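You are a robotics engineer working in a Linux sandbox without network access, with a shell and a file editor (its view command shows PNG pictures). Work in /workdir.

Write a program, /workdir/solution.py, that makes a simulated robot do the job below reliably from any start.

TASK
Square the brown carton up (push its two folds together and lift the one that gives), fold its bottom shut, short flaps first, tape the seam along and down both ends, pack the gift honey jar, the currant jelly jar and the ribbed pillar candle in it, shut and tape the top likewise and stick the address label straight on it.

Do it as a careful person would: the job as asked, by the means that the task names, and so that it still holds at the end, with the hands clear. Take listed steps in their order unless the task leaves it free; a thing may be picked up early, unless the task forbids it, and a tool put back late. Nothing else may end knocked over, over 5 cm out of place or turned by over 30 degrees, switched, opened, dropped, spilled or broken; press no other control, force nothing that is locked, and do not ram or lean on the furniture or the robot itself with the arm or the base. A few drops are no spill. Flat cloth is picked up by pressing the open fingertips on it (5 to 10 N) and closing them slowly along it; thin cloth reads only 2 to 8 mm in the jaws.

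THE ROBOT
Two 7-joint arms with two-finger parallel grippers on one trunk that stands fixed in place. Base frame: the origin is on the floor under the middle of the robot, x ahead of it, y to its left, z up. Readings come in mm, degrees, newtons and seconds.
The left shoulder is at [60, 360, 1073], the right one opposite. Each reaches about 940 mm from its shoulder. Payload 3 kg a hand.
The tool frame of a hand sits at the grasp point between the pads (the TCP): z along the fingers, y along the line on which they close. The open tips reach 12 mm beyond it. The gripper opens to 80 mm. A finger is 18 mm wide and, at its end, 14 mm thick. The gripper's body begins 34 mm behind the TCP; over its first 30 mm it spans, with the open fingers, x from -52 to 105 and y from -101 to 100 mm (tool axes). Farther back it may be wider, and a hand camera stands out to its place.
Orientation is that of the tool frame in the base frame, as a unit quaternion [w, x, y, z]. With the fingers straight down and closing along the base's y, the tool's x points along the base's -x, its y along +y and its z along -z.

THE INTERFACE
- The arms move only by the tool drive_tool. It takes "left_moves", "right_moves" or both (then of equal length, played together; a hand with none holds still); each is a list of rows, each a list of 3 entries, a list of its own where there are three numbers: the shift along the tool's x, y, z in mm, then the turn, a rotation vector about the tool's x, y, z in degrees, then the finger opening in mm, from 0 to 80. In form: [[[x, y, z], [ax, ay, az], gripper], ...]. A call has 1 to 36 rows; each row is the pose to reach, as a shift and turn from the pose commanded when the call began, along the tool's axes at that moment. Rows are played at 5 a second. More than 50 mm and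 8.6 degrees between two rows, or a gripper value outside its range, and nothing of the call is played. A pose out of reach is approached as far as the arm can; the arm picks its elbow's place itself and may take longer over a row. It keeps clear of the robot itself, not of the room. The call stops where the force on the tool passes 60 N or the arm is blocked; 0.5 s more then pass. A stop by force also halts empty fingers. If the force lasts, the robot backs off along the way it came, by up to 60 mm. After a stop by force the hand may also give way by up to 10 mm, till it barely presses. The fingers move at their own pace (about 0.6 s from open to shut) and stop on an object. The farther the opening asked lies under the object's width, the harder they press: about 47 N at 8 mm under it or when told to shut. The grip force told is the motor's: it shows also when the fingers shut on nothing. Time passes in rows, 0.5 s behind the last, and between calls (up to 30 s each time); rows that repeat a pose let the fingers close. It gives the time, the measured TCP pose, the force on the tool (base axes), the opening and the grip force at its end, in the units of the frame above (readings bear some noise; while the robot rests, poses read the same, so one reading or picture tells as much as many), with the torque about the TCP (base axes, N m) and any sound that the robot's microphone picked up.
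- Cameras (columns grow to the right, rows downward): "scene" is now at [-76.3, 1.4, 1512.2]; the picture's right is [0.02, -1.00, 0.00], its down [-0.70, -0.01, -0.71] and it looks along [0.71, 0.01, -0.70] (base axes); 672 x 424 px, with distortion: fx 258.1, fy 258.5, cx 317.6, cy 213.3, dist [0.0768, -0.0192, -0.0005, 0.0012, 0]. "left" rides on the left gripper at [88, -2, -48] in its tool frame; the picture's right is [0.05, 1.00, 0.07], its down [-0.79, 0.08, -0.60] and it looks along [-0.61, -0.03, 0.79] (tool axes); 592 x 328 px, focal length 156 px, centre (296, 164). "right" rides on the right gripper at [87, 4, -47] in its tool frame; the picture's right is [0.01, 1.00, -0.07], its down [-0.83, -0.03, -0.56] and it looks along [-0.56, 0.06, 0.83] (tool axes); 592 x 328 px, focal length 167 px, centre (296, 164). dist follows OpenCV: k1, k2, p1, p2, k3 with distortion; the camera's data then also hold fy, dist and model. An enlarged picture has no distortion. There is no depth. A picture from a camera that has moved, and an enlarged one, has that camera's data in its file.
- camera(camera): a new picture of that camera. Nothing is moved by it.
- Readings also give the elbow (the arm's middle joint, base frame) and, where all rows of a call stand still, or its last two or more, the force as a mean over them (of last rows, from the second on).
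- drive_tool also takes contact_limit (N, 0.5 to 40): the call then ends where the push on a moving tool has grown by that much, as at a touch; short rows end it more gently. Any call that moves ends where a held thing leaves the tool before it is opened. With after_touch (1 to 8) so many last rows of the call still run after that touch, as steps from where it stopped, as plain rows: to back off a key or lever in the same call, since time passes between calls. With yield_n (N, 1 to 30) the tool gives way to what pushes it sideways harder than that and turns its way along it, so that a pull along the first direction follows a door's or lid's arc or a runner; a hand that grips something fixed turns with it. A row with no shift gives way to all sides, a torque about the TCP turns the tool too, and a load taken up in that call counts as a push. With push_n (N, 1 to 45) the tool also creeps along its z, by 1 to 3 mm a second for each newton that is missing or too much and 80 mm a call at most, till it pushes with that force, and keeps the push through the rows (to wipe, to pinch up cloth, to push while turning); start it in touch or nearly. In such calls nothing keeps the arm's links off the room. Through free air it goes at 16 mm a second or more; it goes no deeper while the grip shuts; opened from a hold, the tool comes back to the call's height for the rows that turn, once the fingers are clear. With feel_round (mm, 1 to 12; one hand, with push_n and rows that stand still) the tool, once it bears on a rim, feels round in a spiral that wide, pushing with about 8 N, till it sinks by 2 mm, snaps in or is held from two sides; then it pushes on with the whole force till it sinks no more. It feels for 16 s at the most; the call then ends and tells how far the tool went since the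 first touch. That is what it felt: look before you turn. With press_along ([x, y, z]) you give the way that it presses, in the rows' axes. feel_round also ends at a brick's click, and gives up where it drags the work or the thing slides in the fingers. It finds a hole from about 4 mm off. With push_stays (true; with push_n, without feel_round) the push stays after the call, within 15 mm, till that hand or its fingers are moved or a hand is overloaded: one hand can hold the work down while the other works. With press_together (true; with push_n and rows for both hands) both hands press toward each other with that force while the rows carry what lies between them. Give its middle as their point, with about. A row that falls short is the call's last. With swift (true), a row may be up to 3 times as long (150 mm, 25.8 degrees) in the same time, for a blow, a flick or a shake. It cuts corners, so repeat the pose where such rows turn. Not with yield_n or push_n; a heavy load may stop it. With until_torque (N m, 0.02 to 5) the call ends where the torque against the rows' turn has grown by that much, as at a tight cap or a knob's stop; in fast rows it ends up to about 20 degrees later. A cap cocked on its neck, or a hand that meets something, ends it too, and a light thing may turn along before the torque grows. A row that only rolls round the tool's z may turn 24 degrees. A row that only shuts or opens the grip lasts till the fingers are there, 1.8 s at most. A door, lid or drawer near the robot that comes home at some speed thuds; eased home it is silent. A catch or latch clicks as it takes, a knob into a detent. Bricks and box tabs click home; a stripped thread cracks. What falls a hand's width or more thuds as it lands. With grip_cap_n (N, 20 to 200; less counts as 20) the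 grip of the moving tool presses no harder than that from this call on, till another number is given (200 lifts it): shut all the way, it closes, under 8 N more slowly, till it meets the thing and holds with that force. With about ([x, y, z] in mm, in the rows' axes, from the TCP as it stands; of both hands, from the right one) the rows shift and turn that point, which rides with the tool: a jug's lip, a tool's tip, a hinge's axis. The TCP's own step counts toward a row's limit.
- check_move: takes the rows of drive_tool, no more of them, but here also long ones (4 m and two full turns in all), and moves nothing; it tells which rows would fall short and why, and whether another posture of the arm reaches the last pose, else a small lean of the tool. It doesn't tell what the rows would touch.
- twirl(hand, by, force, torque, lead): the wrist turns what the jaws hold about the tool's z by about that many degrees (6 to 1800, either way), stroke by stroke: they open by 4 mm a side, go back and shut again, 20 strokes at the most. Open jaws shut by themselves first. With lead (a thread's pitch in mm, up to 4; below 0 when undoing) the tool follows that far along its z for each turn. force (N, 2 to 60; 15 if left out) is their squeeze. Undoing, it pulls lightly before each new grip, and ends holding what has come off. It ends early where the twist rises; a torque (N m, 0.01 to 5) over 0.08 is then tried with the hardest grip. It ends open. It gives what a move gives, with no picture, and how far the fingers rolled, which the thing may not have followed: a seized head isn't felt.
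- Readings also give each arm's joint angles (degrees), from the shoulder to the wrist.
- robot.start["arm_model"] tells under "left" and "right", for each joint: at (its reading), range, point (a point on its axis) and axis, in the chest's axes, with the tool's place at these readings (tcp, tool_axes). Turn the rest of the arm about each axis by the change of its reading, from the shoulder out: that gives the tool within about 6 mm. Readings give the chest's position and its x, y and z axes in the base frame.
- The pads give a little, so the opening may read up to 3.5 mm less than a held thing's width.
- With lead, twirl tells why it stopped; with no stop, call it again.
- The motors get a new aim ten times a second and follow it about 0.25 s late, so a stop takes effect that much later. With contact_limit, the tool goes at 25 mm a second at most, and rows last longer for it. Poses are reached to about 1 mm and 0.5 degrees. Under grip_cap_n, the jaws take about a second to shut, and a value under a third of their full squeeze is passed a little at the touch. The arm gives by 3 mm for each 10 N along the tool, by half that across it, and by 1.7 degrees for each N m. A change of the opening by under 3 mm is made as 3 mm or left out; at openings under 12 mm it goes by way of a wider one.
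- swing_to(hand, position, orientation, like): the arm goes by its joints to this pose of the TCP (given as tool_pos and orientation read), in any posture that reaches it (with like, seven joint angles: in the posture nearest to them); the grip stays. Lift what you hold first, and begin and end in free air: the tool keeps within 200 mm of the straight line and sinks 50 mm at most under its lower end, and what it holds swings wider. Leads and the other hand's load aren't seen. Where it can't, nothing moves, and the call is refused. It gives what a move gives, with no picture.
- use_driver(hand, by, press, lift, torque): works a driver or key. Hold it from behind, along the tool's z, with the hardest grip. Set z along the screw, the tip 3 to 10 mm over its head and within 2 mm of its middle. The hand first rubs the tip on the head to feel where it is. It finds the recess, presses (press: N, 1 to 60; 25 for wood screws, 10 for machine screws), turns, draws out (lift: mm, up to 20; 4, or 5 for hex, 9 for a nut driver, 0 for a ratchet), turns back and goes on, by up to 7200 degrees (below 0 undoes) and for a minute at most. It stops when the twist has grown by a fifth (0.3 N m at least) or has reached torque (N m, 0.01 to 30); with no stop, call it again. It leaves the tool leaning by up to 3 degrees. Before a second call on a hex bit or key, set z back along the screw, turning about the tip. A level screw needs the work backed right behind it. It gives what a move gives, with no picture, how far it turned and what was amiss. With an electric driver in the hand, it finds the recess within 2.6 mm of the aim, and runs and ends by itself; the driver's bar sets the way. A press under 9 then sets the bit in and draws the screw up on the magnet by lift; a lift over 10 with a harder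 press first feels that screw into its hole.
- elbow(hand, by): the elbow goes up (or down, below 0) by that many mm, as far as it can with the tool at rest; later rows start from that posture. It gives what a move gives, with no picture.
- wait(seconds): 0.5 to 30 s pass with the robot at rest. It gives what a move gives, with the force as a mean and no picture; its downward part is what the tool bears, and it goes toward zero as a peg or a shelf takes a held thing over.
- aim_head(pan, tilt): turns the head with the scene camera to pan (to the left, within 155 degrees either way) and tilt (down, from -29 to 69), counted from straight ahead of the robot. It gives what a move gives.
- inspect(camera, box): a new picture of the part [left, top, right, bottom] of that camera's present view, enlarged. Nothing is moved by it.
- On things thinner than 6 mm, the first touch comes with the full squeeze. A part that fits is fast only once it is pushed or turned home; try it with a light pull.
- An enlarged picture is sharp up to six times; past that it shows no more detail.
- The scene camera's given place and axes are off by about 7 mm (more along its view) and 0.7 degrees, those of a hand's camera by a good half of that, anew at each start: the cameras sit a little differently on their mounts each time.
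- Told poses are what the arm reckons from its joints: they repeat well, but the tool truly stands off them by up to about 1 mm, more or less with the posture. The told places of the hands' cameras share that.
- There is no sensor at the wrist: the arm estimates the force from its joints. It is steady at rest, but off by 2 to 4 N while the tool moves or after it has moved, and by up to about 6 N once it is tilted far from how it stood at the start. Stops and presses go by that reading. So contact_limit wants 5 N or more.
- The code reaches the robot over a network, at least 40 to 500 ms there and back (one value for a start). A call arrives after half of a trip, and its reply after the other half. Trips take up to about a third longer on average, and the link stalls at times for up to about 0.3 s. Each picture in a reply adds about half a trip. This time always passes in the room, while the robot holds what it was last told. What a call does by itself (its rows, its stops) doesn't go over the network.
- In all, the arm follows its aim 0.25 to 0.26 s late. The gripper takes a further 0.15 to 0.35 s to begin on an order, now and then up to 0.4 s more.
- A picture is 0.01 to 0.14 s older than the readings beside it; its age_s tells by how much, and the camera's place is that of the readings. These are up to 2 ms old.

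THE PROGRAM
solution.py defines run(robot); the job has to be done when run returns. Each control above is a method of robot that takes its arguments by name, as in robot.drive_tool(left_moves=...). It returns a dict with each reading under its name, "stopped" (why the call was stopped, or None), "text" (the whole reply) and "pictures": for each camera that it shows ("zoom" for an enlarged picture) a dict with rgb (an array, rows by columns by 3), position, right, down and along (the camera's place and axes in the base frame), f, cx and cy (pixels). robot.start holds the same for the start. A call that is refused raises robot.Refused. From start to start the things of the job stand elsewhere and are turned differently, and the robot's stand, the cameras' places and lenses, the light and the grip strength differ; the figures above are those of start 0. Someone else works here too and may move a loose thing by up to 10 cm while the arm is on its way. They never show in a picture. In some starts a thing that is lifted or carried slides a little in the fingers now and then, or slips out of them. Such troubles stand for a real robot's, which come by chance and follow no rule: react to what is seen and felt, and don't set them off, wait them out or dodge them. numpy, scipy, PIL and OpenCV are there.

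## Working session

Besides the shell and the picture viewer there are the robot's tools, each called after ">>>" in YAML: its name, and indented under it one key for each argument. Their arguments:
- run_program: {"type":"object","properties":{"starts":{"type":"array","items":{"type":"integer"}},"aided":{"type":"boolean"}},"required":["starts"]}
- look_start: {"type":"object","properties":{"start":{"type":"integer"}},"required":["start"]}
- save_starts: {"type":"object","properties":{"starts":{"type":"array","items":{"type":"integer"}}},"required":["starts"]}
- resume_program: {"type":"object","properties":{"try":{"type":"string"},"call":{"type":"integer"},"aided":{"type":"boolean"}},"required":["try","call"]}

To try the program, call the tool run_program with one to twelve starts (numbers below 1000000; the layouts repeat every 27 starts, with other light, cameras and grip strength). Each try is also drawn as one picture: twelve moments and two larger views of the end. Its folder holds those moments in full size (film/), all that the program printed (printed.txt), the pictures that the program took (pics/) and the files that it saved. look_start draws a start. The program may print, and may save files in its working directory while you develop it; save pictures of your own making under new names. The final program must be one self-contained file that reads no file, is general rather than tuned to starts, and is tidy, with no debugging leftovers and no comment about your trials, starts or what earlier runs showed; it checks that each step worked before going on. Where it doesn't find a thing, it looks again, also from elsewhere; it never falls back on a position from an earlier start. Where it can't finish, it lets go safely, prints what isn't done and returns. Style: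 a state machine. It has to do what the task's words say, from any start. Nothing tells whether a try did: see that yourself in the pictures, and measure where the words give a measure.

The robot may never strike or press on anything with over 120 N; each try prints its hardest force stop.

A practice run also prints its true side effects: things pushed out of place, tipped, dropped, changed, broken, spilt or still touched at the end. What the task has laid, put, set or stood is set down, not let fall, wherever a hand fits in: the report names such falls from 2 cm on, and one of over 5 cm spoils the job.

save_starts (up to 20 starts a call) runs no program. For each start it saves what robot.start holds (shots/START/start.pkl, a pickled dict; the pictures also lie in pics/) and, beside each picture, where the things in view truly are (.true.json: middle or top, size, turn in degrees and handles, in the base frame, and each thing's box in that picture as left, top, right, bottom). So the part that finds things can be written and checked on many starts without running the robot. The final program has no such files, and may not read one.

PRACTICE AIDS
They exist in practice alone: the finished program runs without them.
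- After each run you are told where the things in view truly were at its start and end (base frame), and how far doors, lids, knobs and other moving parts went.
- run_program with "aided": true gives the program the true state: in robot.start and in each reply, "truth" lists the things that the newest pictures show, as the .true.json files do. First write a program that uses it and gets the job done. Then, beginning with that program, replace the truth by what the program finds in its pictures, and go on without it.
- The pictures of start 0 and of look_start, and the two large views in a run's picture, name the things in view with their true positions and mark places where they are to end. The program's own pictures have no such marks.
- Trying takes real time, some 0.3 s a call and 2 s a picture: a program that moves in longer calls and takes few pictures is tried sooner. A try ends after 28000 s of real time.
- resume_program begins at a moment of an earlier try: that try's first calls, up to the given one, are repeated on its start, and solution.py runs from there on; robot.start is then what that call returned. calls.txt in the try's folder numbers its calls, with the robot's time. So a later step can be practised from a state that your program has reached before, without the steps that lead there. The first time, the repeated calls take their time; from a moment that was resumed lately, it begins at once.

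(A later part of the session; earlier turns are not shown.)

View /tmp/m.png

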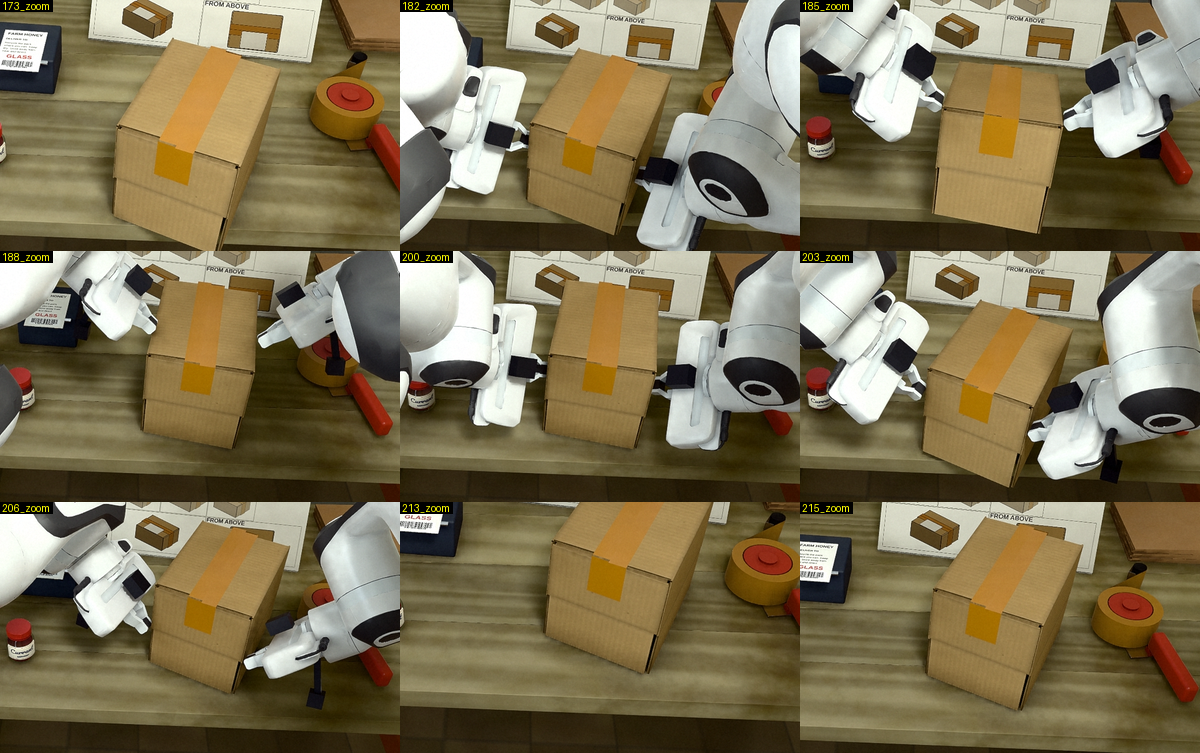

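```bash
cd /workdir; ls dev dev/src; wc dev/src/*
```

```text
dev:
aid.py
arm.py
b.py
cam.py
common.py
e.py
harness.py
kin.py
last.sh
lay.py
ld.py
lib0.py
log.txt
mk.sh
mont.py
off.py
reach1.py
reach2.py
src
t1.py
t2.py
t3.py
t4.py
x.py

dev/src:
10_base.py
20_arm.py
30_bot.py
40_vision.py
50_scripts.py
55_tape.py
60_job.py
  110   377  2942 dev/src/10_base.py
   89   594  4563 dev/src/20_arm.py
  212  1082  9832 dev/src/30_bot.py
    5     8    66 dev/src/40_vision.py
  259  1714 12790 dev/src/50_scripts.py
   93   526  4369 dev/src/55_tape.py
  168   517  6316 dev/src/60_job.py
  936  4818 40878 total
```

```bash
cd /workdir/dev; cat src/10_base.py src/20_arm.py src/30_bot.py
```

```text
"""Sets a flat carton up, tapes its bottom, packs three goods, tapes its top and labels it.

The job is a state machine (class Job). Lengths are in mm, angles in degrees, forces in N,
places in the robot's base frame.
"""
import math
from dataclasses import dataclass, replace

import cv2
import numpy as np
from scipy.optimize import least_squares
from scipy.spatial.transform import Rotation

HANDS = ("left", "right")
X, Y, Z = np.eye(3)


class Trouble(Exception):
    """A step did not go as it should."""


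# ---------------------------------------------------------------- geometry

def vec(*values):
    return np.array(values, float)


def norm(v):
    return float(np.linalg.norm(v))


def unit(v):
    return np.asarray(v, float) / norm(v)


def sin(angle):
    return math.sin(math.radians(angle))


def cos(angle):
    return math.cos(math.radians(angle))


def heading(angle):
    """The level unit vector at this azimuth."""
    return vec(cos(angle), sin(angle), 0)


def azimuth(v):
    return math.degrees(math.atan2(v[1], v[0]))


def wrap(angle, period=360):
    return (angle + period / 2) % period - period / 2


def turn(axis, angle):
    return Rotation.from_rotvec(unit(axis) * angle, degrees=True).as_matrix()


def turn_between(a, b):
    """The rotation vector, in the axes of a, that turns a into b."""
    return Rotation.from_matrix(a.T @ b).as_rotvec(degrees=True)


def axes(z, x=None, y=None):
    """Tool axes with this z, and with x or y as near to the given one as can be."""
    z = unit(z)
    if x is None:
        x = np.cross(y, z)
    x = unit(x - z * (x @ z))
    return np.column_stack([x, np.cross(z, x), z])


def leaning(toward, angle):
    """The fingers' direction when the back of the hand leans toward a level direction."""
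    return -Z * cos(angle) - toward * sin(angle)


@dataclass(frozen=True, eq=False)
class Pose:
    """Place and axes of a hand's grasp point, and its finger opening."""
    p: np.ndarray
    R: np.ndarray
    gap: float

    @staticmethod
    def touching(point, R, spot, gap):
        """The pose that puts a spot of the hand, given in tool axes, on a point."""
        return Pose(point - R @ np.asarray(spot, float), R, gap)

    def by(self, shift):
        return replace(self, p=self.p + shift)

    def up(self, height):
        return self.by(Z * height)

    def jaws(self, gap):
        return replace(self, gap=gap)

    def turned(self, rotation, about):
        return Pose(about + rotation @ (self.p - about), rotation @ self.R, self.gap)

    def toward(self, other, share):
        step = Rotation.from_rotvec(turn_between(self.R, other.R) * share, degrees=True)
        return Pose(self.p + (other.p - self.p) * share, self.R @ step.as_matrix(), other.gap)

    def steps_to(self, other, length, angle):
        need = max(norm(other.p - self.p) / length, norm(turn_between(self.R, other.R)) / angle)
        return max(1, math.ceil(need - 1e-6))


# ---------------------------------------------------------------- arm postures

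HAND_BALLS = np.array([[0, 0, -230, 50], [0, 0, -175, 50], [0, 0, -125, 48], [0, -70, -65, 34],
                       [0, -25, -65, 34], [0, 25, -65, 34], [0, 70, -65, 34], [93, 0, -66, 24],
                       [50, 0, -90, 15], [0, 0, -15, 25]], float)
TRUNK_BALLS = np.array([[-40, 0, 800, 190], [-40, 0, 950, 190], [-40, 0, 1100, 190],
                        [-60, 0, 1300, 110], [-76, 0, 1480, 130]], float)
LIMB = slice(3, 10)
LIMB_AND_WRIST = slice(3, 12)
AMPLE = 22


def clearance(a, b):
    """The least distance between two sets of balls (x, y, z, radius)."""
    apart = np.linalg.norm(a[..., :, None, :3] - b[..., None, :, :3], axis=-1)
    return (apart - a[..., :, None, 3] - b[..., None, :, 3]).min((-1, -2))


class Arm:
    """Kinematics of one arm, for many postures (rows of joint angles) at once."""

    def __init__(self, model, chest, chest_axes):
        to_base = np.array(chest_axes, float)
        self.at = np.array(model["at"], float)
        self.low, self.high = np.array(model["range"], float).T
        self.points = np.array(model["point"]) @ to_base + chest
        self.axes = np.array([unit(a) for a in model["axis"]]) @ to_base
        self.tcp = np.array(model["tcp"]) @ to_base + chest
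        tool = np.array(model["tool_axes"]) @ to_base
        self.tool = axes(tool[2], x=tool[0])
        self.skew = np.array([np.cross(np.eye(3), a) for a in self.axes])

    def forward(self, q):
        a = np.radians(q - self.at)[..., None, None]
        joints = np.eye(3) + np.sin(a) * self.skew + (1 - np.cos(a)) * (self.skew @ self.skew)
        R, t = np.broadcast_to(np.eye(3), (len(q), 3, 3)), np.zeros((len(q), 3))
        points, pins = [], []
        for i in range(7):
            points.append(R @ self.points[i] + t)
            pins.append(R @ self.axes[i])
            R = R @ joints[:, i]
            t = points[-1] - R @ self.points[i]
        return R @ self.tcp + t, R @ self.tool, np.stack(points, 1), np.stack(pins, 1)

    def solve(self, q, pose, rounds=3):
        """Goes to a pose by the least joint motion, as the robot's own control does."""
        for _ in range(rounds):
            p, R, points, pins = self.forward(q)
            twist = Rotation.from_matrix(pose.R @ R.transpose(0, 2, 1)).as_rotvec()
            miss = np.c_[pose.p - p, 300 * twist]
            J = np.concatenate([np.cross(pins, p[:, None] - points), 300 * pins], 2)
            normal = J.transpose(0, 2, 1) @ J + 100 * np.eye(6)
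            step = np.degrees(J @ np.linalg.solve(normal, miss[..., None]))[..., 0]
            step *= (20 / np.maximum(20, np.abs(step).max(1)))[:, None]
            q = np.clip(q + step, self.low, self.high)
        return q, np.linalg.norm(miss, axis=1)

    def postures(self, pose, near):
        """Many postures that reach a pose; the first comes from the posture near."""
        q = self.at + np.random.default_rng(0).normal(0, 1, (70, 7)) * [50, 35, 60, 25, 80, 35, 80]
        q, miss = self.solve(np.clip(np.vstack([near, q]), self.low + 5, self.high - 5), pose, 30)
        return q[miss < 1]

    def balls(self, q):
        """Balls that cover upper arm, forearm and hand."""
        shape = q.shape[:-1]
        p, R, points, _ = self.forward(q.reshape(-1, 7))
        centres = [points[:, a] + (points[:, b] - points[:, a]) * share
                   for a, b, count in ((0, 3, 4), (3, 5, 6)) for share in np.linspace(0, 1, count)]
        centres += [p + R @ ball[:3] for ball in HAND_BALLS]
        radii = np.broadcast_to(np.r_[[70] * 4, [62] * 6, HAND_BALLS[:, 3]], (len(p), 20))
        return np.dstack([np.stack(centres, 1), radii]).reshape(*shape, 20, 4)

    def follow(self, q, path, floor):
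        """Joint tracks along a path, and how far each stays from limits, trunk and table."""
        track, margin = [q], np.full(len(q), np.inf)
        for a, b in zip(path[:1] + path, path):
            count = a.steps_to(b, 35, 9)
            for i in range(1, count + 1):
                q, miss = self.solve(q, a.toward(b, i / count))
                spare = np.minimum(np.minimum(q - self.low, self.high - q).min(1), q[:, 3] - 28)
                margin = np.minimum(margin, np.where(miss > 3, -miss, spare))
            track.append(q)
        track = np.stack(track[1:], 1)
        limb = self.balls(track)[:, :, LIMB]
        room = np.minimum(clearance(limb, TRUNK_BALLS), (limb[..., 2] - limb[..., 3]).min(2) - floor)
        return track, np.minimum(margin, room.min(1) / 2)


# ---------------------------------------------------------------- moving the robot

PARKED = {"left": Pose(vec(380, 500, 1150), axes(-Z, y=Y), 80),
          "right": Pose(vec(380, -500, 1150), axes(-Z, y=Y), 80)}


@dataclass
class Plan:
    """Paths for one or both hands, and the postures to begin them in."""
    margin: float
    paths: dict
    postures: dict
    choice: int


class Bot:
    """Drives the hands through poses of the base frame."""

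    def __init__(self, robot):
        self.robot = robot
        self.now = dict(robot.start)
        self.arms = {}
        self.aim = {}
        self.floor = 800.0
        for hand in HANDS:
            self.arms[hand] = Arm(robot.start["arm_model"][hand], np.array(self.now["chest position"]),
                                  self.now["chest axes"])
            self.aim[hand] = self.pose(hand)
        self.home = {hand: self.joints(hand) for hand in HANDS}

    def call(self, name, **arguments):
        try:
            reply = getattr(self.robot, name)(**arguments)
        except self.robot.Refused as refusal:
            raise Trouble(f"the robot refused {name}: {refusal}") from None
        self.now.update(reply)
        return reply

    def pose(self, hand):
        w, x, y, z = self.now[hand + "_orientation"]
        return Pose(vec(*self.now[hand + "_tool_pos"]), Rotation.from_quat([x, y, z, w]).as_matrix(),
                    float(np.clip(self.gap(hand), 0, 80)))

    def gap(self, hand):
        return self.now[hand + "_finger_gap"]

    def force(self, hand):
        return vec(*self.now[hand + "_force"])

    def joints(self, hand):
        return vec(*self.now[hand + "_joint angles"])

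    def settle(self, hand):
        """Takes the hand to be where it is measured; true while it bears on nothing."""
        self.aim[hand] = self.pose(hand).jaws(self.aim[hand].gap)

    def move(self, step=40.0, angle=7.5, hold=0, **arguments):
        """Plays the paths given as left= and right= together. Tells whether a touch ended them."""
        paths = {hand: arguments.pop(hand) for hand in HANDS if hand in arguments}
        rows = {hand: [self.aim[hand]] for hand in paths}
        for i in range(max(len(path) for path in paths.values())):
            legs = {hand: (rows[hand][-1], path[min(i, len(path) - 1)]) for hand, path in paths.items()}
            count = max(a.steps_to(b, step, angle) for a, b in legs.values())
            for hand, (a, b) in legs.items():
                rows[hand] += [a.toward(b, k / count) for k in range(1, count + 1)]
        rows = {hand: poses[1:] + poses[-1:] * hold for hand, poses in rows.items()}
        while any(rows.values()):
            count = min(36, *(len(poses) for poses in rows.values()))
            while any(self._turned_far(hand, poses[:count]) for hand, poses in rows.items()):
                count -= 1
            if self._play({hand: poses[:count] for hand, poses in rows.items()}, arguments):
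                return True
            rows = {hand: poses[count:] for hand, poses in rows.items()}
        return False

    def _turned_far(self, hand, poses):
        return any(norm(turn_between(self.aim[hand].R, pose.R)) > 160 for pose in poses)

    def _play(self, rows, options):
        moves = {}
        for hand, poses in rows.items():
            start = self.aim[hand]
            moves[hand + "_moves"] = [[(start.R.T @ (pose.p - start.p)).tolist(),
                                       turn_between(start.R, pose.R).tolist(), float(pose.gap)]
                                      for pose in poses]
        stopped = self.call("drive_tool", **moves, **options)["stopped"]
        for hand, poses in rows.items():
            self.aim[hand] = poses[-1]
        short = [hand for hand in rows if self.pose(hand).steps_to(self.aim[hand], 25, 9) > 1]
        if stopped or short:
            for hand in HANDS if stopped else rows:
                self.settle(hand)
        if short and not stopped:
            raise Trouble(f"the {short[0]} hand fell short")
        if stopped and "as much as was asked" not in stopped:
            raise Trouble(stopped)
        return bool(stopped)

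    def go(self, hand, *path, **options):
        return self.move(**{hand: list(path)}, **options)

    def both(self, pairs, **options):
        """Plays pairs (left pose, right pose), in which None holds still."""
        paths = {}
        for hand, poses in zip(HANDS, zip(*pairs)):
            if any(poses):
                last = self.aim[hand]
                paths[hand] = [last := pose or last for pose in poses]
        return self.move(**paths, **options)

    def shift(self, hand, by, **options):
        return self.go(hand, self.aim[hand].by(by), **options)

    def jaws(self, hand, gap, **options):
        self.go(hand, self.aim[hand].jaws(gap), hold=4, **options)

    def touch(self, hand, by, limit=5):
        """Feels its way along a shift till it touches something. Tells whether it did."""
        return self.shift(hand, by, step=3, contact_limit=limit)

    def bear(self, hand, push):
        """Presses down on what the hand already touches, till it does so with this force."""
        for _ in range(5):
            missing = push - self.force(hand)[2]
            if abs(missing) < 4:
                return
            self.shift(hand, -Z * np.clip(0.35 * missing, -4, 6), step=3, hold=2)
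        raise Trouble(f"the {hand} hand finds nothing firm to press on")

    def aloft(self, hand, pose):
        """A pose above this one and nearer to the shoulder, from where the arm can swing."""
        shoulder = self.arms[hand].points[1]
        out = (pose.p - shoulder) * vec(1, 1, 0)
        p = pose.p - out * max(0.0, 1 - 580 / norm(out))
        return replace(pose, p=vec(p[0], p[1], max(p[2], self.floor + 270)))

    def plan(self, choices, staying=(), loads=None):
        """The best of several ways {hand: path}, whose paths run side by side.

        The hands named in staying keep their posture; loads holds balls that ride on a hand.
        """
        best = Plan(-np.inf, {}, {}, -1)
        for choice, paths in enumerate(choices):
            paths = {hand: [self.aim[hand] if hand in staying else self.aloft(hand, path[0])] + path
                     for hand, path in paths.items()}
            tried = {hand: self._candidates(hand, path, hand in staying, (loads or {}).get(hand))
                     for hand, path in paths.items()}
            if any(len(margin) == 0 for _, margin, _, _ in tried.values()):
                continue
            if len(tried) == 1:
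                (hand, (postures, margin, effort, _)), = tried.items()
                i = np.argmax(margin - effort)
                plan = Plan(margin[i], paths, {hand: postures[i]}, choice)
            else:
                (ql, ml, el, bl), (qr, mr, er, br) = tried["left"], tried["right"]
                apart = np.minimum(clearance(bl[:, None, :, LIMB_AND_WRIST], br[None, :, :, 3:]),
                                   clearance(bl[:, None, :, 3:], br[None, :, :, LIMB_AND_WRIST]))
                margin = np.minimum(np.minimum(ml[:, None], mr[None]), apart.min(2) + 8)
                score = margin + 0.2 * (ml[:, None] + mr[None]) - el[:, None] - er[None]
                i, j = np.unravel_index(np.argmax(score), score.shape)
                plan = Plan(margin[i, j], paths, {"left": ql[i], "right": qr[j]}, choice)
            if plan.margin > best.margin + 1:
                best = plan
            if best.margin >= 0.75 * AMPLE:
                break
        return best

    def _candidates(self, hand, path, stays, load):
        arm, q = self.arms[hand], self.joints(hand)
        postures = q[None] if stays else arm.postures(path[0], q)
        if len(postures) == 0:
            return postures, [], [], []
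        track, margin = arm.follow(postures, path, self.floor)
        margin = np.minimum(margin, AMPLE)
        effort = np.abs(postures - q) @ vec(1, 1, 1, 1, 1, 1, 0.3) / 80
        keep = np.argsort(effort - margin)[:14]
        balls = arm.balls(track[keep])
        if load is not None:
            riding = np.array([np.c_[pose.p + load[:, :3] @ pose.R.T, load[:, 3]] for pose in path])
            balls = np.concatenate([balls, np.broadcast_to(riding, (len(keep), *riding.shape))], 2)
        return postures[keep], margin[keep], effort[keep], balls

    def swing(self, hand, pose, posture):
        """Goes by the joints to a pose high in free air."""
        if abs(pose.gap - self.aim[hand].gap) > 2:
            self.go(hand, self.aim[hand].jaws(pose.gap))
        x, y, z, w = Rotation.from_matrix(pose.R).as_quat().tolist()
        reply = self.call("swing_to", hand=hand, position=pose.p.tolist(), orientation=[w, x, y, z],
                          like=posture.tolist())
        self.settle(hand)
        if reply["stopped"]:
            raise Trouble(reply["stopped"])

    def begin(self, scripts, staying=(), loads=None):
        """Picks the script that the arms can follow best, takes its postures, and gives it."""
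        plan = self.plan([lanes(script) for script in scripts], staying, loads)
        if plan.margin < 0:
            raise Trouble("the arms cannot reach the work")
        for hand, path in plan.paths.items():
            if hand not in staying:
                self.swing(hand, path[0], plan.postures[hand])
        return scripts[plan.choice]

    def park(self, *hands):
        """Takes the hands up from the work, and then out of the head camera's view."""
        hands = [hand for hand in hands or HANDS if norm(self.aim[hand].p - PARKED[hand].p) > 20]
        if hands:
            self.move(**{hand: [self.aloft(hand, self.aim[hand])] for hand in hands})
        for hand in hands:
            self.swing(hand, PARKED[hand].jaws(self.aim[hand].gap), self.home[hand])
```

```bash
cd /workdir/dev; cat src/50_scripts.py src/55_tape.py src/60_job.py
```

```text
# ---------------------------------------------------------------- the carton and the hands on it
# A script is a dict of named parts; a part is a list of (left pose, right pose), None holding still.

CARD = 3.7
HALF_LENGTH, HALF_WIDTH = 113.6, 83.0
SHORT_HINGE, LONG_HINGE = (110.0, 44.0), (79.6, 48.0)
FLAP = 82.0
LID = 51.5
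ON_FLAPS, ON_BOTTOM = 128.0, 51.7
FINGER_END, FINGER_HALF_WIDTH, FINGER_THICKNESS = 12.0, 9.0, 14.0
SPREAD = -72.0


@dataclass(frozen=True, eq=False)
class Box:
    """The standing carton: the middle of its walls, and the way its seam runs (u, away from the robot)."""
    c: np.ndarray
    yaw: float

    @property
    def u(self):
        return heading(self.yaw)

    @property
    def v(self):
        return heading(self.yaw + 90)

    def at(self, along=0.0, across=0.0, up=0.0):
        return self.c + self.u * along + self.v * across + Z * up

    def on_flap(self, out, hinge, angle, reach, face=CARD, aside=0.0):
        """A point of the upper flap on the side out, when it is folded inward by angle."""
        along = Z * cos(angle) - out * sin(angle)
        outer = out * cos(angle) + Z * sin(angle)
        return self.c + out * hinge[0] + Z * hinge[1] + along * reach + outer * face + self.u * aside


def lanes(script):
    """The paths of the two hands through a whole script, side by side."""
    pairs = [pair for part in script.values() for pair in part]
    paths = {}
    for hand, poses in zip(HANDS, zip(*pairs)):
        last = next((pose for pose in poses if pose), None)
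        if last:
            paths[hand] = [last := pose or last for pose in poses]
    return paths


def lefts(poses):
    return [(pose, None) for pose in poses]


def rights(poses):
    return [(None, pose) for pose in poses]


def pusher(point, out, lean, side, gap=80.0, pitch=0.0):
    """An open hand outside a flap, its inner finger on a point.

    The hand leans outward by lean and is turned about out by pitch; side picks where its camera is.
    """
    R = turn(out, pitch) @ axes(leaning(out, lean), y=out * side)
    corner = FINGER_HALF_WIDTH * min(1.0, abs(pitch) / 10) * -np.sign(R[2, 0])
    return Pose.touching(point, R, (corner, -side * (gap / 2 + FINGER_THICKNESS), FINGER_END), gap)


def square_script(flat, lying, table):
    """The left finger stops the left fold; the right hand takes the right fold, lifts it and leans it over.

    Of flat and lying, c is the middle of the wall that rests on the table.
    """
    def stop(box, ahead, tilt):
        point = box.at(ahead - 110)
        point[2] = table + 18 * sin(tilt)
        return Pose.touching(point, axes(leaning(-box.u, tilt), x=-box.u), (-FINGER_HALF_WIDTH, 0, FINGER_END), 40)

    def hook(box, along, height, tilt):
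        point = box.at(along)
        point[2] = table + height
        return Pose.touching(point, axes(leaning(box.u, tilt), y=-box.u), (0, -40, FINGER_END), 80)

    def opening(angle):
        share = np.interp(angle, [30, 100], [0, 1])
        box = Box(flat.c + (lying.c - flat.c) * share, flat.yaw + (lying.yaw - flat.yaw) * share)
        squeeze = np.interp(angle, [10, 40], [5.5, 1.5])
        height = np.interp(angle, [2, 30, 60, 90], [3.9, 1, -1, -4]) + 160 * sin(angle)
        return (stop(box, squeeze - max(0, 5 - 81 * cos(angle) / sin(angle)), np.interp(angle, [30, 70], [8, 33])),
                hook(box, 110 + 160 * cos(angle) - squeeze, height, np.interp(angle, [30, 70], [9, 5.7])))

    def over(angle, height):
        return hook(lying, 108.5 + 160 * cos(min(angle, 128)), 160 * sin(angle) - 1 + height, 5.7)

    last = opening(108)[0]
    return {"approach": [(stop(flat, -15, 8).up(lift), hook(flat, 282, 9.5 + lift, 9)) for lift in (110, 25, 0.2)],
            "squeeze": [(stop(flat, 4, 8), hook(flat, 265, 9.5, 9))],
            "give": [opening(angle) for angle in (5, 10, 15, 20, 30)],
            "open": [opening(angle) for angle in (40, 50, 60, 70, 80, 90, 100, 108)],
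            "clear": lefts([last.by(10 * Z - 30 * lying.u), last.by(200 * Z - 100 * lying.u)]),
            "lean": rights([over(angle, -4) for angle in (113, 120, 127, 133)]),
            "crease": rights([over(141, -4)]),
            "leave": rights([over(angle, 0) for angle in (130, 120, 110, 100, 90)] + [over(90, 30), over(90, 80)])}


def stand_script(lying, corner, upright, table, slant):
    """The right hand pinches the upper bottom flap of the lying tube and stands the tube up by it."""
    edge = lying.at(163 * cos(corner), -130)
    edge[2] = table + 2 + 163 * sin(corner)
    grasp = Pose(edge + lying.v * 12, axes(heading(lying.yaw + 90 + slant), y=Z), 0)
    end = upright.at(0, 81.5, 120)

    def raised(share):
        angle = 90 * share
        p = grasp.p + (end - grasp.p) * share
        p[2] = table + 248 * sin(angle) + 165 * cos(angle) + np.interp(share, [0, 0.2, 1], [10, 45, 30])
        return Pose(p, turn(Z, (upright.yaw - lying.yaw) * share) @ turn(lying.u, -angle) @ grasp.R, 0)

    back, down = -grasp.R[:, 2], replace(raised(1), p=end)
    return {"approach": rights([grasp.by(back * 70 + Z * 60).jaws(44), grasp.by(back * 45).jaws(44)]),
            "reach": rights([grasp.jaws(44)]),
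            "raise": rights([raised(share) for share in np.linspace(0, 1, 13)[1:]]),
            "set down": rights([down]),
            "leave": rights([down.up(60).jaws(30)])}


def spread_script(box, aside, pitch):
    """Shut fingers go down inside the long flaps and bend them out, so that a hand fits between."""
    def pair(angle, lift=0.0, back=0.0):
        return tuple(Pose.touching(box.on_flap(out, LONG_HINGE, angle, 60, 0, aside),
                                   axes(leaning(-box.u, pitch * min(1, 0.3 - angle / 45) * (out @ box.v > 0)), x=out),
                                   (FINGER_HALF_WIDTH, 0, FINGER_END), 0).by(Z * lift - out * back)
                     for out in (box.v, -box.v))
    return {"approach": [pair(8, 50)],
            "bend": [pair(8)] + [pair(-angle) for angle in range(0, 121, 15)],
            "leave": [pair(-95), pair(-70), pair(-45), pair(-30, 50)]}


def short_flaps_script(box, sides, furthest):
    """Two hands crease both short flaps inward at once."""
    def pair(angle, reach, gap=80, lift=0.0, back=0.0, lean=8):
        return tuple(pusher(box.on_flap(out, SHORT_HINGE, angle, reach), out, lean, side, gap)
                     .by(Z * lift + out * back) for out, side in zip((-box.u, box.u), sides))
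    return {"approach": [pair(0, 58, 0, 50, 18, 0), pair(0, 58, 0, 0, 18, 0)],
            "fold": [pair(0, 58, 0, lean=0), pair(15, 56, 20, lean=4), pair(30, 55, 50), pair(45, 55),
                     pair(60, 52), pair(75, 48), pair(90, 48), pair(furthest, 48)],
            "leave": [pair(80, 48), pair(60, 48), pair(40, 50), pair(40, 50, 80, 70, 0)]}


def long_flaps_script(box, sides, pitch):
    """The right hand keeps the short flaps down; the long ones follow; the left ends holding both."""
    def folder(out, side, aside, pitch):
        def pose(angle, reach, lean, sink=0.0, back=0.0):
            point = box.on_flap(out, LONG_HINGE, angle, reach, aside=aside)
            return pusher(point, out, lean, side, pitch=pitch).by(out * back - Z * sink)
        return pose

    def sweep(pose):
        return [pose(angle, FLAP, 0, 10) for angle in (SPREAD, -60, -45, -30)] + [
            pose(-15, 70, 4), pose(0, 68, 8), pose(10, 66, 8), pose(20, 64, 8), pose(35, 58, 15),
            pose(50, 50, 22), pose(70, 44, 22)]

    def fork(angle, gap, lift=0.0):
        point = box.on_flap(box.v, LONG_HINGE, angle, 62, aside=-85) - box.v * gap / 2
        return Pose.touching(point, axes(leaning(-box.u, 8), x=-box.u), (0, 0, FINGER_END), gap).up(lift + 1.2)

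    far, near = folder(box.v, sides[0], -25, -pitch), folder(-box.v, sides[1], 60, 0)
    keeper = Pose(box.at(0, -45, LONG_HINGE[1] + 8), axes(leaning(-box.v, 8), x=-box.v), 76)
    return {
        "approach": [(far(SPREAD, FLAP, 0, -60, 22), keeper.up(100)), (far(SPREAD, FLAP, 0, 10, 22), keeper.up(65))],
        "keep": rights([keeper]),
        "far": lefts(sweep(far)),
        "press far": [(far(80, 45, 22), keeper.up(30)), (far(90, 45, 22), keeper.up(120)), (far(90, 45, 22, 5), None)],
        "change": rights([keeper.up(130).by(-box.v * 60), near(SPREAD, FLAP, 0, -90, 22), near(SPREAD, FLAP, 0, 10, 22)]),
        "near": rights(sweep(near) + [near(90, 40, 22), near(90, 40, 22, 5)]),
        "release": lefts([far(70, 50, 22), far(45, 60, 22), far(20, 70, 22, -10), far(20, 70, 22, -40, 10),
                          fork(15, 60, 50)]),
        "fork": lefts([fork(15, 60), fork(30, 60), fork(45, 50), fork(60, 36), fork(75, 36), fork(90, 36),
                       fork(90, 36, -6)]),
        "leave": rights([near(90, 40, 22, -80, 40), near(90, 40, 0, -160, 120)])}


def roll_script(start, end, back, height, left_lean, tilt):
    """Both hands clamp the carton and roll it a quarter turn away from the robot, over its far edge.

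    Of start and end, c is the clamped place. It lies back from that edge and at height over it,
    such that the carton's weight hangs right under it at the end.
    """
    radius, upright = math.hypot(back, height), math.degrees(math.atan2(back, height))
    pivot = end.at(-height, 0, -back)

    def pair(angle, half, lift=0.0):
        share = min(1.0, angle / upright)
        place = start.c + (pivot - start.c) * share + end.u * radius * sin(max(0.0, angle - upright))
        place[2] = pivot[2] + radius * cos(angle - upright) + lift
        v = heading(start.yaw + (end.yaw - start.yaw) * share + 90)
        along = np.interp(angle, [max(0.0, upright - 45), upright + 22], [0, 60])
        poses = []
        for inward, lean in ((-v, left_lean), (v, -34)):
            up = turn(v, lean + along) @ Z
            R = axes(inward * cos(tilt) - up * sin(tilt), x=-up)
            poses.append(Pose.touching(place - inward * half, R, (-FINGER_HALF_WIDTH, 0, FINGER_END), 0))
        return tuple(poses)

    wide, tight = HALF_WIDTH + 25, HALF_WIDTH - 5
    return {"approach": [pair(0, wide + 20, 120), pair(0, wide)],
            "clamp": [pair(0, tight)],
            "rise": [pair(angle, tight, 3) for angle in np.linspace(0, upright, 6)],
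            "sink": [pair(angle, tight, 3) for angle in np.linspace(upright, 90, 6)[1:]] + [pair(90, tight)],
            "open": [pair(90, wide)],
            "leave": [pair(90, wide + 20, 110)]}


# ---------------------------------------------------------------- the tape gun
# Its axes: x from the handle to the roller, y toward the roll, z up as it lies.

ROLLER = vec(139, -54, 0)
ROLLER_RADIUS = 12.0
GUN_GRASP = vec(-55, -18, 0)
GUN_TO_TOOL = np.diag([-1.0, 1.0, -1.0])
GUN_BALLS = np.array([[*GUN_TO_TOOL @ (vec(x, y, 0) - GUN_GRASP), radius]
                      for x, y, radius in ((-135, -18, 22), (-95, -18, 22), (37, 8, 58), (105, -35, 35))])
TAPE_DOWN = 52.0


def gun_pose(roller, travel, pitch):
    """The right hand that holds the gun's roller at a point, its handle pitched ahead from upright."""
    x = -Z * cos(pitch) - travel * sin(pitch)
    y = -travel * cos(pitch) + Z * sin(pitch)
    gun = np.column_stack([x, y, np.cross(x, y)])
    return Pose(roller + gun @ (GUN_GRASP - ROLLER), gun @ GUN_TO_TOOL, 0)


def brace_pose(box, kind):
    """The left hand pressing on the far long flap, clear of the gun's way."""
    point = box.at(-20, 56, LID)
    if kind == 0:
        return Pose.touching(point, axes(leaning(box.v, 28), x=box.v), (FINGER_HALF_WIDTH, 0, FINGER_END), 50)
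    return pusher(point, box.v, 30, kind, 40)


def tape_script(box, grasp, fork, kind, first):
    """The gun is taken at grasp, run from the far end wall over the lid to the near one, and laid back."""
    def gun(along, up, pitch, across=0.0):
        return gun_pose(box.at(along, across, LID + up), -box.u, pitch)
    end = HALF_LENGTH + ROLLER_RADIUS
    brace = brace_pose(box, kind)
    lifted = grasp.up(130)
    aside = gun(40, 60, 15, -230)
    return {"approach": [(fork, lifted.jaws(64)), (None, grasp.up(45).jaws(64))],
            "reach": rights([grasp.jaws(64)]),
            "lift": rights([grasp.up(40), lifted]),
            "ready": rights([aside, gun(end + 30, 50, first, -60), gun(end + 30, -TAPE_DOWN, first)]),
            "start": rights([gun(end, -TAPE_DOWN, first), gun(end, 12, first), gun(70, 12, 2)]),
            "change": lefts([fork.up(45), fork.up(60).by(box.v * 90), brace.up(45), brace]),
            "finish": rights([gun(0, 12, 15), gun(-60, 12, 38), gun(-end, 12, 55), gun(-end, -TAPE_DOWN, 55),
                              gun(-end, -TAPE_DOWN, 30), gun(-end - 35, -TAPE_DOWN, 30)]),
            "back": rights([gun(-end - 35, 60, 35), gun(-60, 70, 25, -130), aside, lifted]),
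            "lay": rights([grasp.up(15)])}


class TapeRun:
    """One pass of the gun's roller up the far end wall, along the seam and down the near end wall.

    Places are those of the roller's axle: along u from the carton's middle, and up from its lid.
    The push of the roller is read after each stretch and corrected in the next.
    """
    PUSH, WALL_PUSH, HOLD = 12.0, 8.0, 27.0
    TWIST = math.radians(2.6e-3)
    ROUNDING = 4.0
    edge = HALF_LENGTH - ROUNDING

    def __init__(self, bot, box, start):
        self.bot, self.box = bot, box
        self.first = math.degrees(math.asin(start.R[:, 0] @ -box.u))
        self.origin = box.at(up=LID)
        self.grasp_error = 0.0
        self.along = 0.0
        self.tare = bot.force("right")

    def roller(self):
        pose = self.bot.pose("right")
        return pose.p + pose.R @ GUN_TO_TOOL @ (ROLLER - GUN_GRASP + X * self.grasp_error)

    def pose(self, along, up, pitch, facing=0.0, push=0.0):
        """The pose that pushes the roller on a face whose normal leans from upright toward u by facing."""
        roller = self.origin + self.box.u * along + Z * up
        pose = gun_pose(roller, -self.box.u, pitch)
        pose = pose.by(pose.R[:, 0] * self.grasp_error)
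        force, lever = -push * self.normal(facing), roller - pose.p
        return pose.by(0.2 * force + self.TWIST * np.cross(np.cross(lever, force), lever))

    def normal(self, facing):
        return Z * cos(facing) + self.box.u * sin(facing)

    def pitch_at(self, along):
        return np.interp(along, [-self.edge, -60, 0, 70, self.edge], [55, 38, 15, 2, self.first])

    def press(self, places, facing, push=PUSH):
        """Rolls through places (along, up, pitch) on one face, then corrects where that face is."""
        self.bot.go("right", *(self.pose(*place, facing, push) for place in places), step=10, hold=2)
        normal = self.normal(facing)
        felt = (self.bot.force("right") - self.tare) @ normal
        give = norm(self.pose(*places[-1], facing, 1).p - self.pose(*places[-1]).p)
        self.origin = self.origin - normal * np.clip(0.7 * (push - felt) * min(give, 0.8), -3, 5)
        return felt

    def find_wall(self, side):
        """Feels for the far (1) or near (-1) end wall."""
        out = self.box.u * side
        if not self.bot.touch("right", -out * 55):
            raise Trouble("the gun's roller finds no end wall")
        self.origin = self.origin + out * ((self.roller() - self.origin) @ out - HALF_LENGTH - ROLLER_RADIUS)
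        self.bot.bear("left", self.HOLD)

    def climb(self):
        self.find_wall(1)
        wall, radius = HALF_LENGTH + ROLLER_RADIUS, ROLLER_RADIUS + self.ROUNDING
        for up in (-TAPE_DOWN, -30, -8):
            self.press([(wall, up, self.first)], 90, self.WALL_PUSH)
        corner = [self.pose(self.edge + radius * sin(facing), radius * cos(facing) - self.ROUNDING, self.first,
                            facing, 7) for facing in (90, 75, 60, 45, 30, 15)]
        self.bot.go("right", *corner, step=10)

    def find_lid(self):
        self.along = self.edge - 5
        for _ in range(3):
            if abs(self.press([(self.along, ROLLER_RADIUS, self.pitch_at(self.along))], 0) - self.PUSH) < 4:
                break

    def roll_to(self, along):
        count = math.ceil((self.along - along) / 32)
        for self.along in np.linspace(self.along, along, count + 1):
            self.press([(self.along, ROLLER_RADIUS, self.pitch_at(self.along))], 0)

    def descend(self):
        wall = -HALF_LENGTH - ROLLER_RADIUS
        self.bot.go("right", self.pose(-self.edge, ROLLER_RADIUS, 55, 0, self.PUSH), self.pose(wall + 5, 10, 55, 0, 7),
                    self.pose(wall - 4, 2, 55, 0, 3), self.pose(wall - 7, -9, 55), step=6, hold=2)
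        self.find_wall(-1)
        for up in (-10, -30, -TAPE_DOWN):
            self.press([(wall, up, 55)], -90, self.WALL_PUSH)

    def cut(self):
        """Tips the handle up till the blade parts the tape. Tells whether that was heard."""
        wall = -HALF_LENGTH - ROLLER_RADIUS
        for pitch in (48, 43, 39, 35, 31):
            self.bot.go("right", self.pose(wall - max(0, 43 - pitch) * 0.45, -TAPE_DOWN, pitch, -90, 7), hold=2)
            if parted := "snap" in self.bot.now["text"]:
                break
        self.bot.go("right", self.pose(wall - 35, -TAPE_DOWN, pitch), step=10)
        return parted


# ---------------------------------------------------------------- the job

SIDES = ((1, 1), (-1, 1), (1, -1), (-1, -1))


class Job:
    """The state machine. Each state does one step, checks it and names the next state."""

    def __init__(self, robot):
        self.bot = Bot(robot)
        self.eyes = Eyes(self.bot)
        self.table = None
        self.bottom_done = False

    def survey(self):
        self.bot.park()
        self.flat = self.eyes.flat()
        self.table = self.flat.c[2]
        self.bot.floor = self.table + 60
        self.spot = vec(665, -150, self.table)
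        return "square"

    def square(self):
        bot = self.bot
        self.lying = Box(vec(660, -130, self.table), -65)
        script = bot.begin([square_script(self.flat, self.lying, self.table)])
        bot.both(script["approach"])
        bot.both(script["squeeze"], step=5, hold=2)
        bot.both(script["give"], step=12, hold=1)
        bot.both(script["open"], step=12, hold=1)
        bot.both(script["clear"])
        bot.both(script["lean"], step=10)
        bot.both(script["crease"], step=3, contact_limit=14)
        bot.both(script["leave"], step=10)
        bot.park()
        return "stand_up"

    def stand_up(self):
        bot = self.bot
        lying, corner = self.eyes.lying(self.lying)
        self.box = Box(self.spot + Z * ON_FLAPS, -24)
        script = bot.begin([stand_script(lying, corner, self.box, self.table, slant) for slant in (20, 30, 10)])
        bot.both(script["approach"])
        bot.both(script["reach"], step=15)
        bot.jaws("right", 0, grip_cap_n=25)
        bot.both(script["raise"], hold=2)
        bot.both(script["set down"], step=6, hold=1)
        bot.jaws("right", 30)
        bot.both(script["leave"])
        bot.park()
        return "spread"

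    def spread(self):
        bot = self.bot
        self.box = box = self.eyes.standing(self.box)
        script = bot.begin([spread_script(box, aside, pitch) for aside, pitch in ((0, 0), (-40, 0), (-40, 15))])
        bot.both(script["approach"])
        bot.both(script["bend"], step=12, hold=1)
        bot.both(script["leave"], step=20)
        bot.park()
        return "fold_short"

    def fold_short(self):
        bot = self.bot
        self.box = box = self.eyes.standing(self.box)
        script = bot.begin([short_flaps_script(box, sides, 100 if self.bottom_done else 108) for sides in SIDES])
        bot.both(script["approach"], step=30)
        bot.both(script["fold"], step=10, hold=1)
        bot.both(script["leave"], step=15)
        bot.park()
        return "fold_long"

    def fold_long(self):
        bot = self.bot
        self.box = box = self.eyes.standing(self.box)
        script = bot.begin([long_flaps_script(box, sides, pitch) for pitch in (0, 15) for sides in SIDES])
        bot.both(script["approach"], step=30)
        bot.both(script["keep"], step=10, hold=1)
        bot.both(script["far"], step=11, hold=1)
        bot.both(script["press far"], step=20, hold=2)
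        bot.bear("left", 16)
        bot.both(script["change"], step=30)
        bot.both(script["near"], step=11, hold=2)
        bot.both(script["release"], step=20)
        bot.both(script["fork"], step=10, hold=2)
        bot.bear("left", 14)
        bot.both(script["leave"], step=30)
        bot.park("right")
        return "fetch_gun"

    def fetch_gun(self):
        bot = self.bot
        self.box = self.eyes.standing(self.box)
        self.gun_rest = self.eyes.gun()
        scripts = [tape_script(self.box, self.gun_rest, bot.aim["left"], kind, first)
                   for first in (0, 6) for kind in (0, 1, -1)]
        self.tape_plan = script = bot.begin(scripts, staying=["left"], loads={"right": GUN_BALLS})
        bot.go("right", *(pose for _, pose in script["approach"]))
        bot.both(script["reach"], step=12)
        bot.jaws("right", 0, grip_cap_n=200)
        bot.both(script["lift"], step=20)
        bot.both(script["ready"], step=30, hold=2)
        bot.bear("left", 26)
        return "tape_start"

    def tape_start(self):
        bot, box = self.bot, self.box
        self.run = run = TapeRun(bot, box, self.tape_plan["start"][0][1])
        run.climb()
        run.find_lid()
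        run.roll_to(70)
        bot.both(self.tape_plan["change"][:-1], step=20, hold=1)
        bot.settle("left")
        bot.go("left", self.tape_plan["change"][-1][0].up(-3), step=8, hold=2)
        bot.bear("left", run.HOLD)
        return "tape_finish"

    def tape_finish(self):
        run = self.run
        run.bot = self.bot
        run.roll_to(-92)
        run.descend()
        return "tape_cut"

    def tape_cut(self):
        run = self.run
        run.bot = self.bot
        run.cut()
        return "return_gun"

    def return_gun(self):
        bot, script = self.bot, self.tape_plan
        bot.both(script["back"], step=30)
        bot.both(script["lay"], step=20, hold=2)
        bot.touch("right", -Z * 25)
        bot.jaws("right", 64)
        bot.move(left=[bot.aim["left"].up(70)], right=[bot.aim["right"].up(110)], step=20)
        bot.park()
        return "roll_first"

    def roll(self, start, end, back, height):
        bot = self.bot
        script = bot.begin([roll_script(start, end, back, height, lean, tilt)
                            for tilt in (40, 30) for lean in (-50, -58, -44)])
        bot.both(script["approach"], step=30)
        bot.both(script["clamp"], step=4, hold=2)
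        bot.both(script["rise"], step=10, angle=5, hold=1)
        bot.both(script["sink"], step=10, angle=5, hold=2)
        bot.both(script["open"], step=8)
        bot.both(script["leave"], step=30)
        bot.park()

    def roll_first(self):
        box = self.eyes.standing(self.box)
        spot = Box(self.spot, -10)
        self.roll(Box(box.at(-80, 0, -12), box.yaw), Box(spot.at(26, 0, HALF_LENGTH + 80), spot.yaw), HALF_LENGTH + 80, ON_FLAPS - 12)
        self.box = Box(spot.at(38, 0, HALF_LENGTH), spot.yaw)
        return "roll_second"

    def roll_second(self):
        box = self.box
        spot = Box(self.spot, -24)
        self.roll(Box(box.at(-33), box.yaw), Box(spot.at(0, 0, ON_BOTTOM + 33), spot.yaw), ON_BOTTOM + 33, HALF_LENGTH)
        self.box = Box(spot.at(up=ON_BOTTOM), spot.yaw)
        self.bottom_done = True
        return "spread"
```

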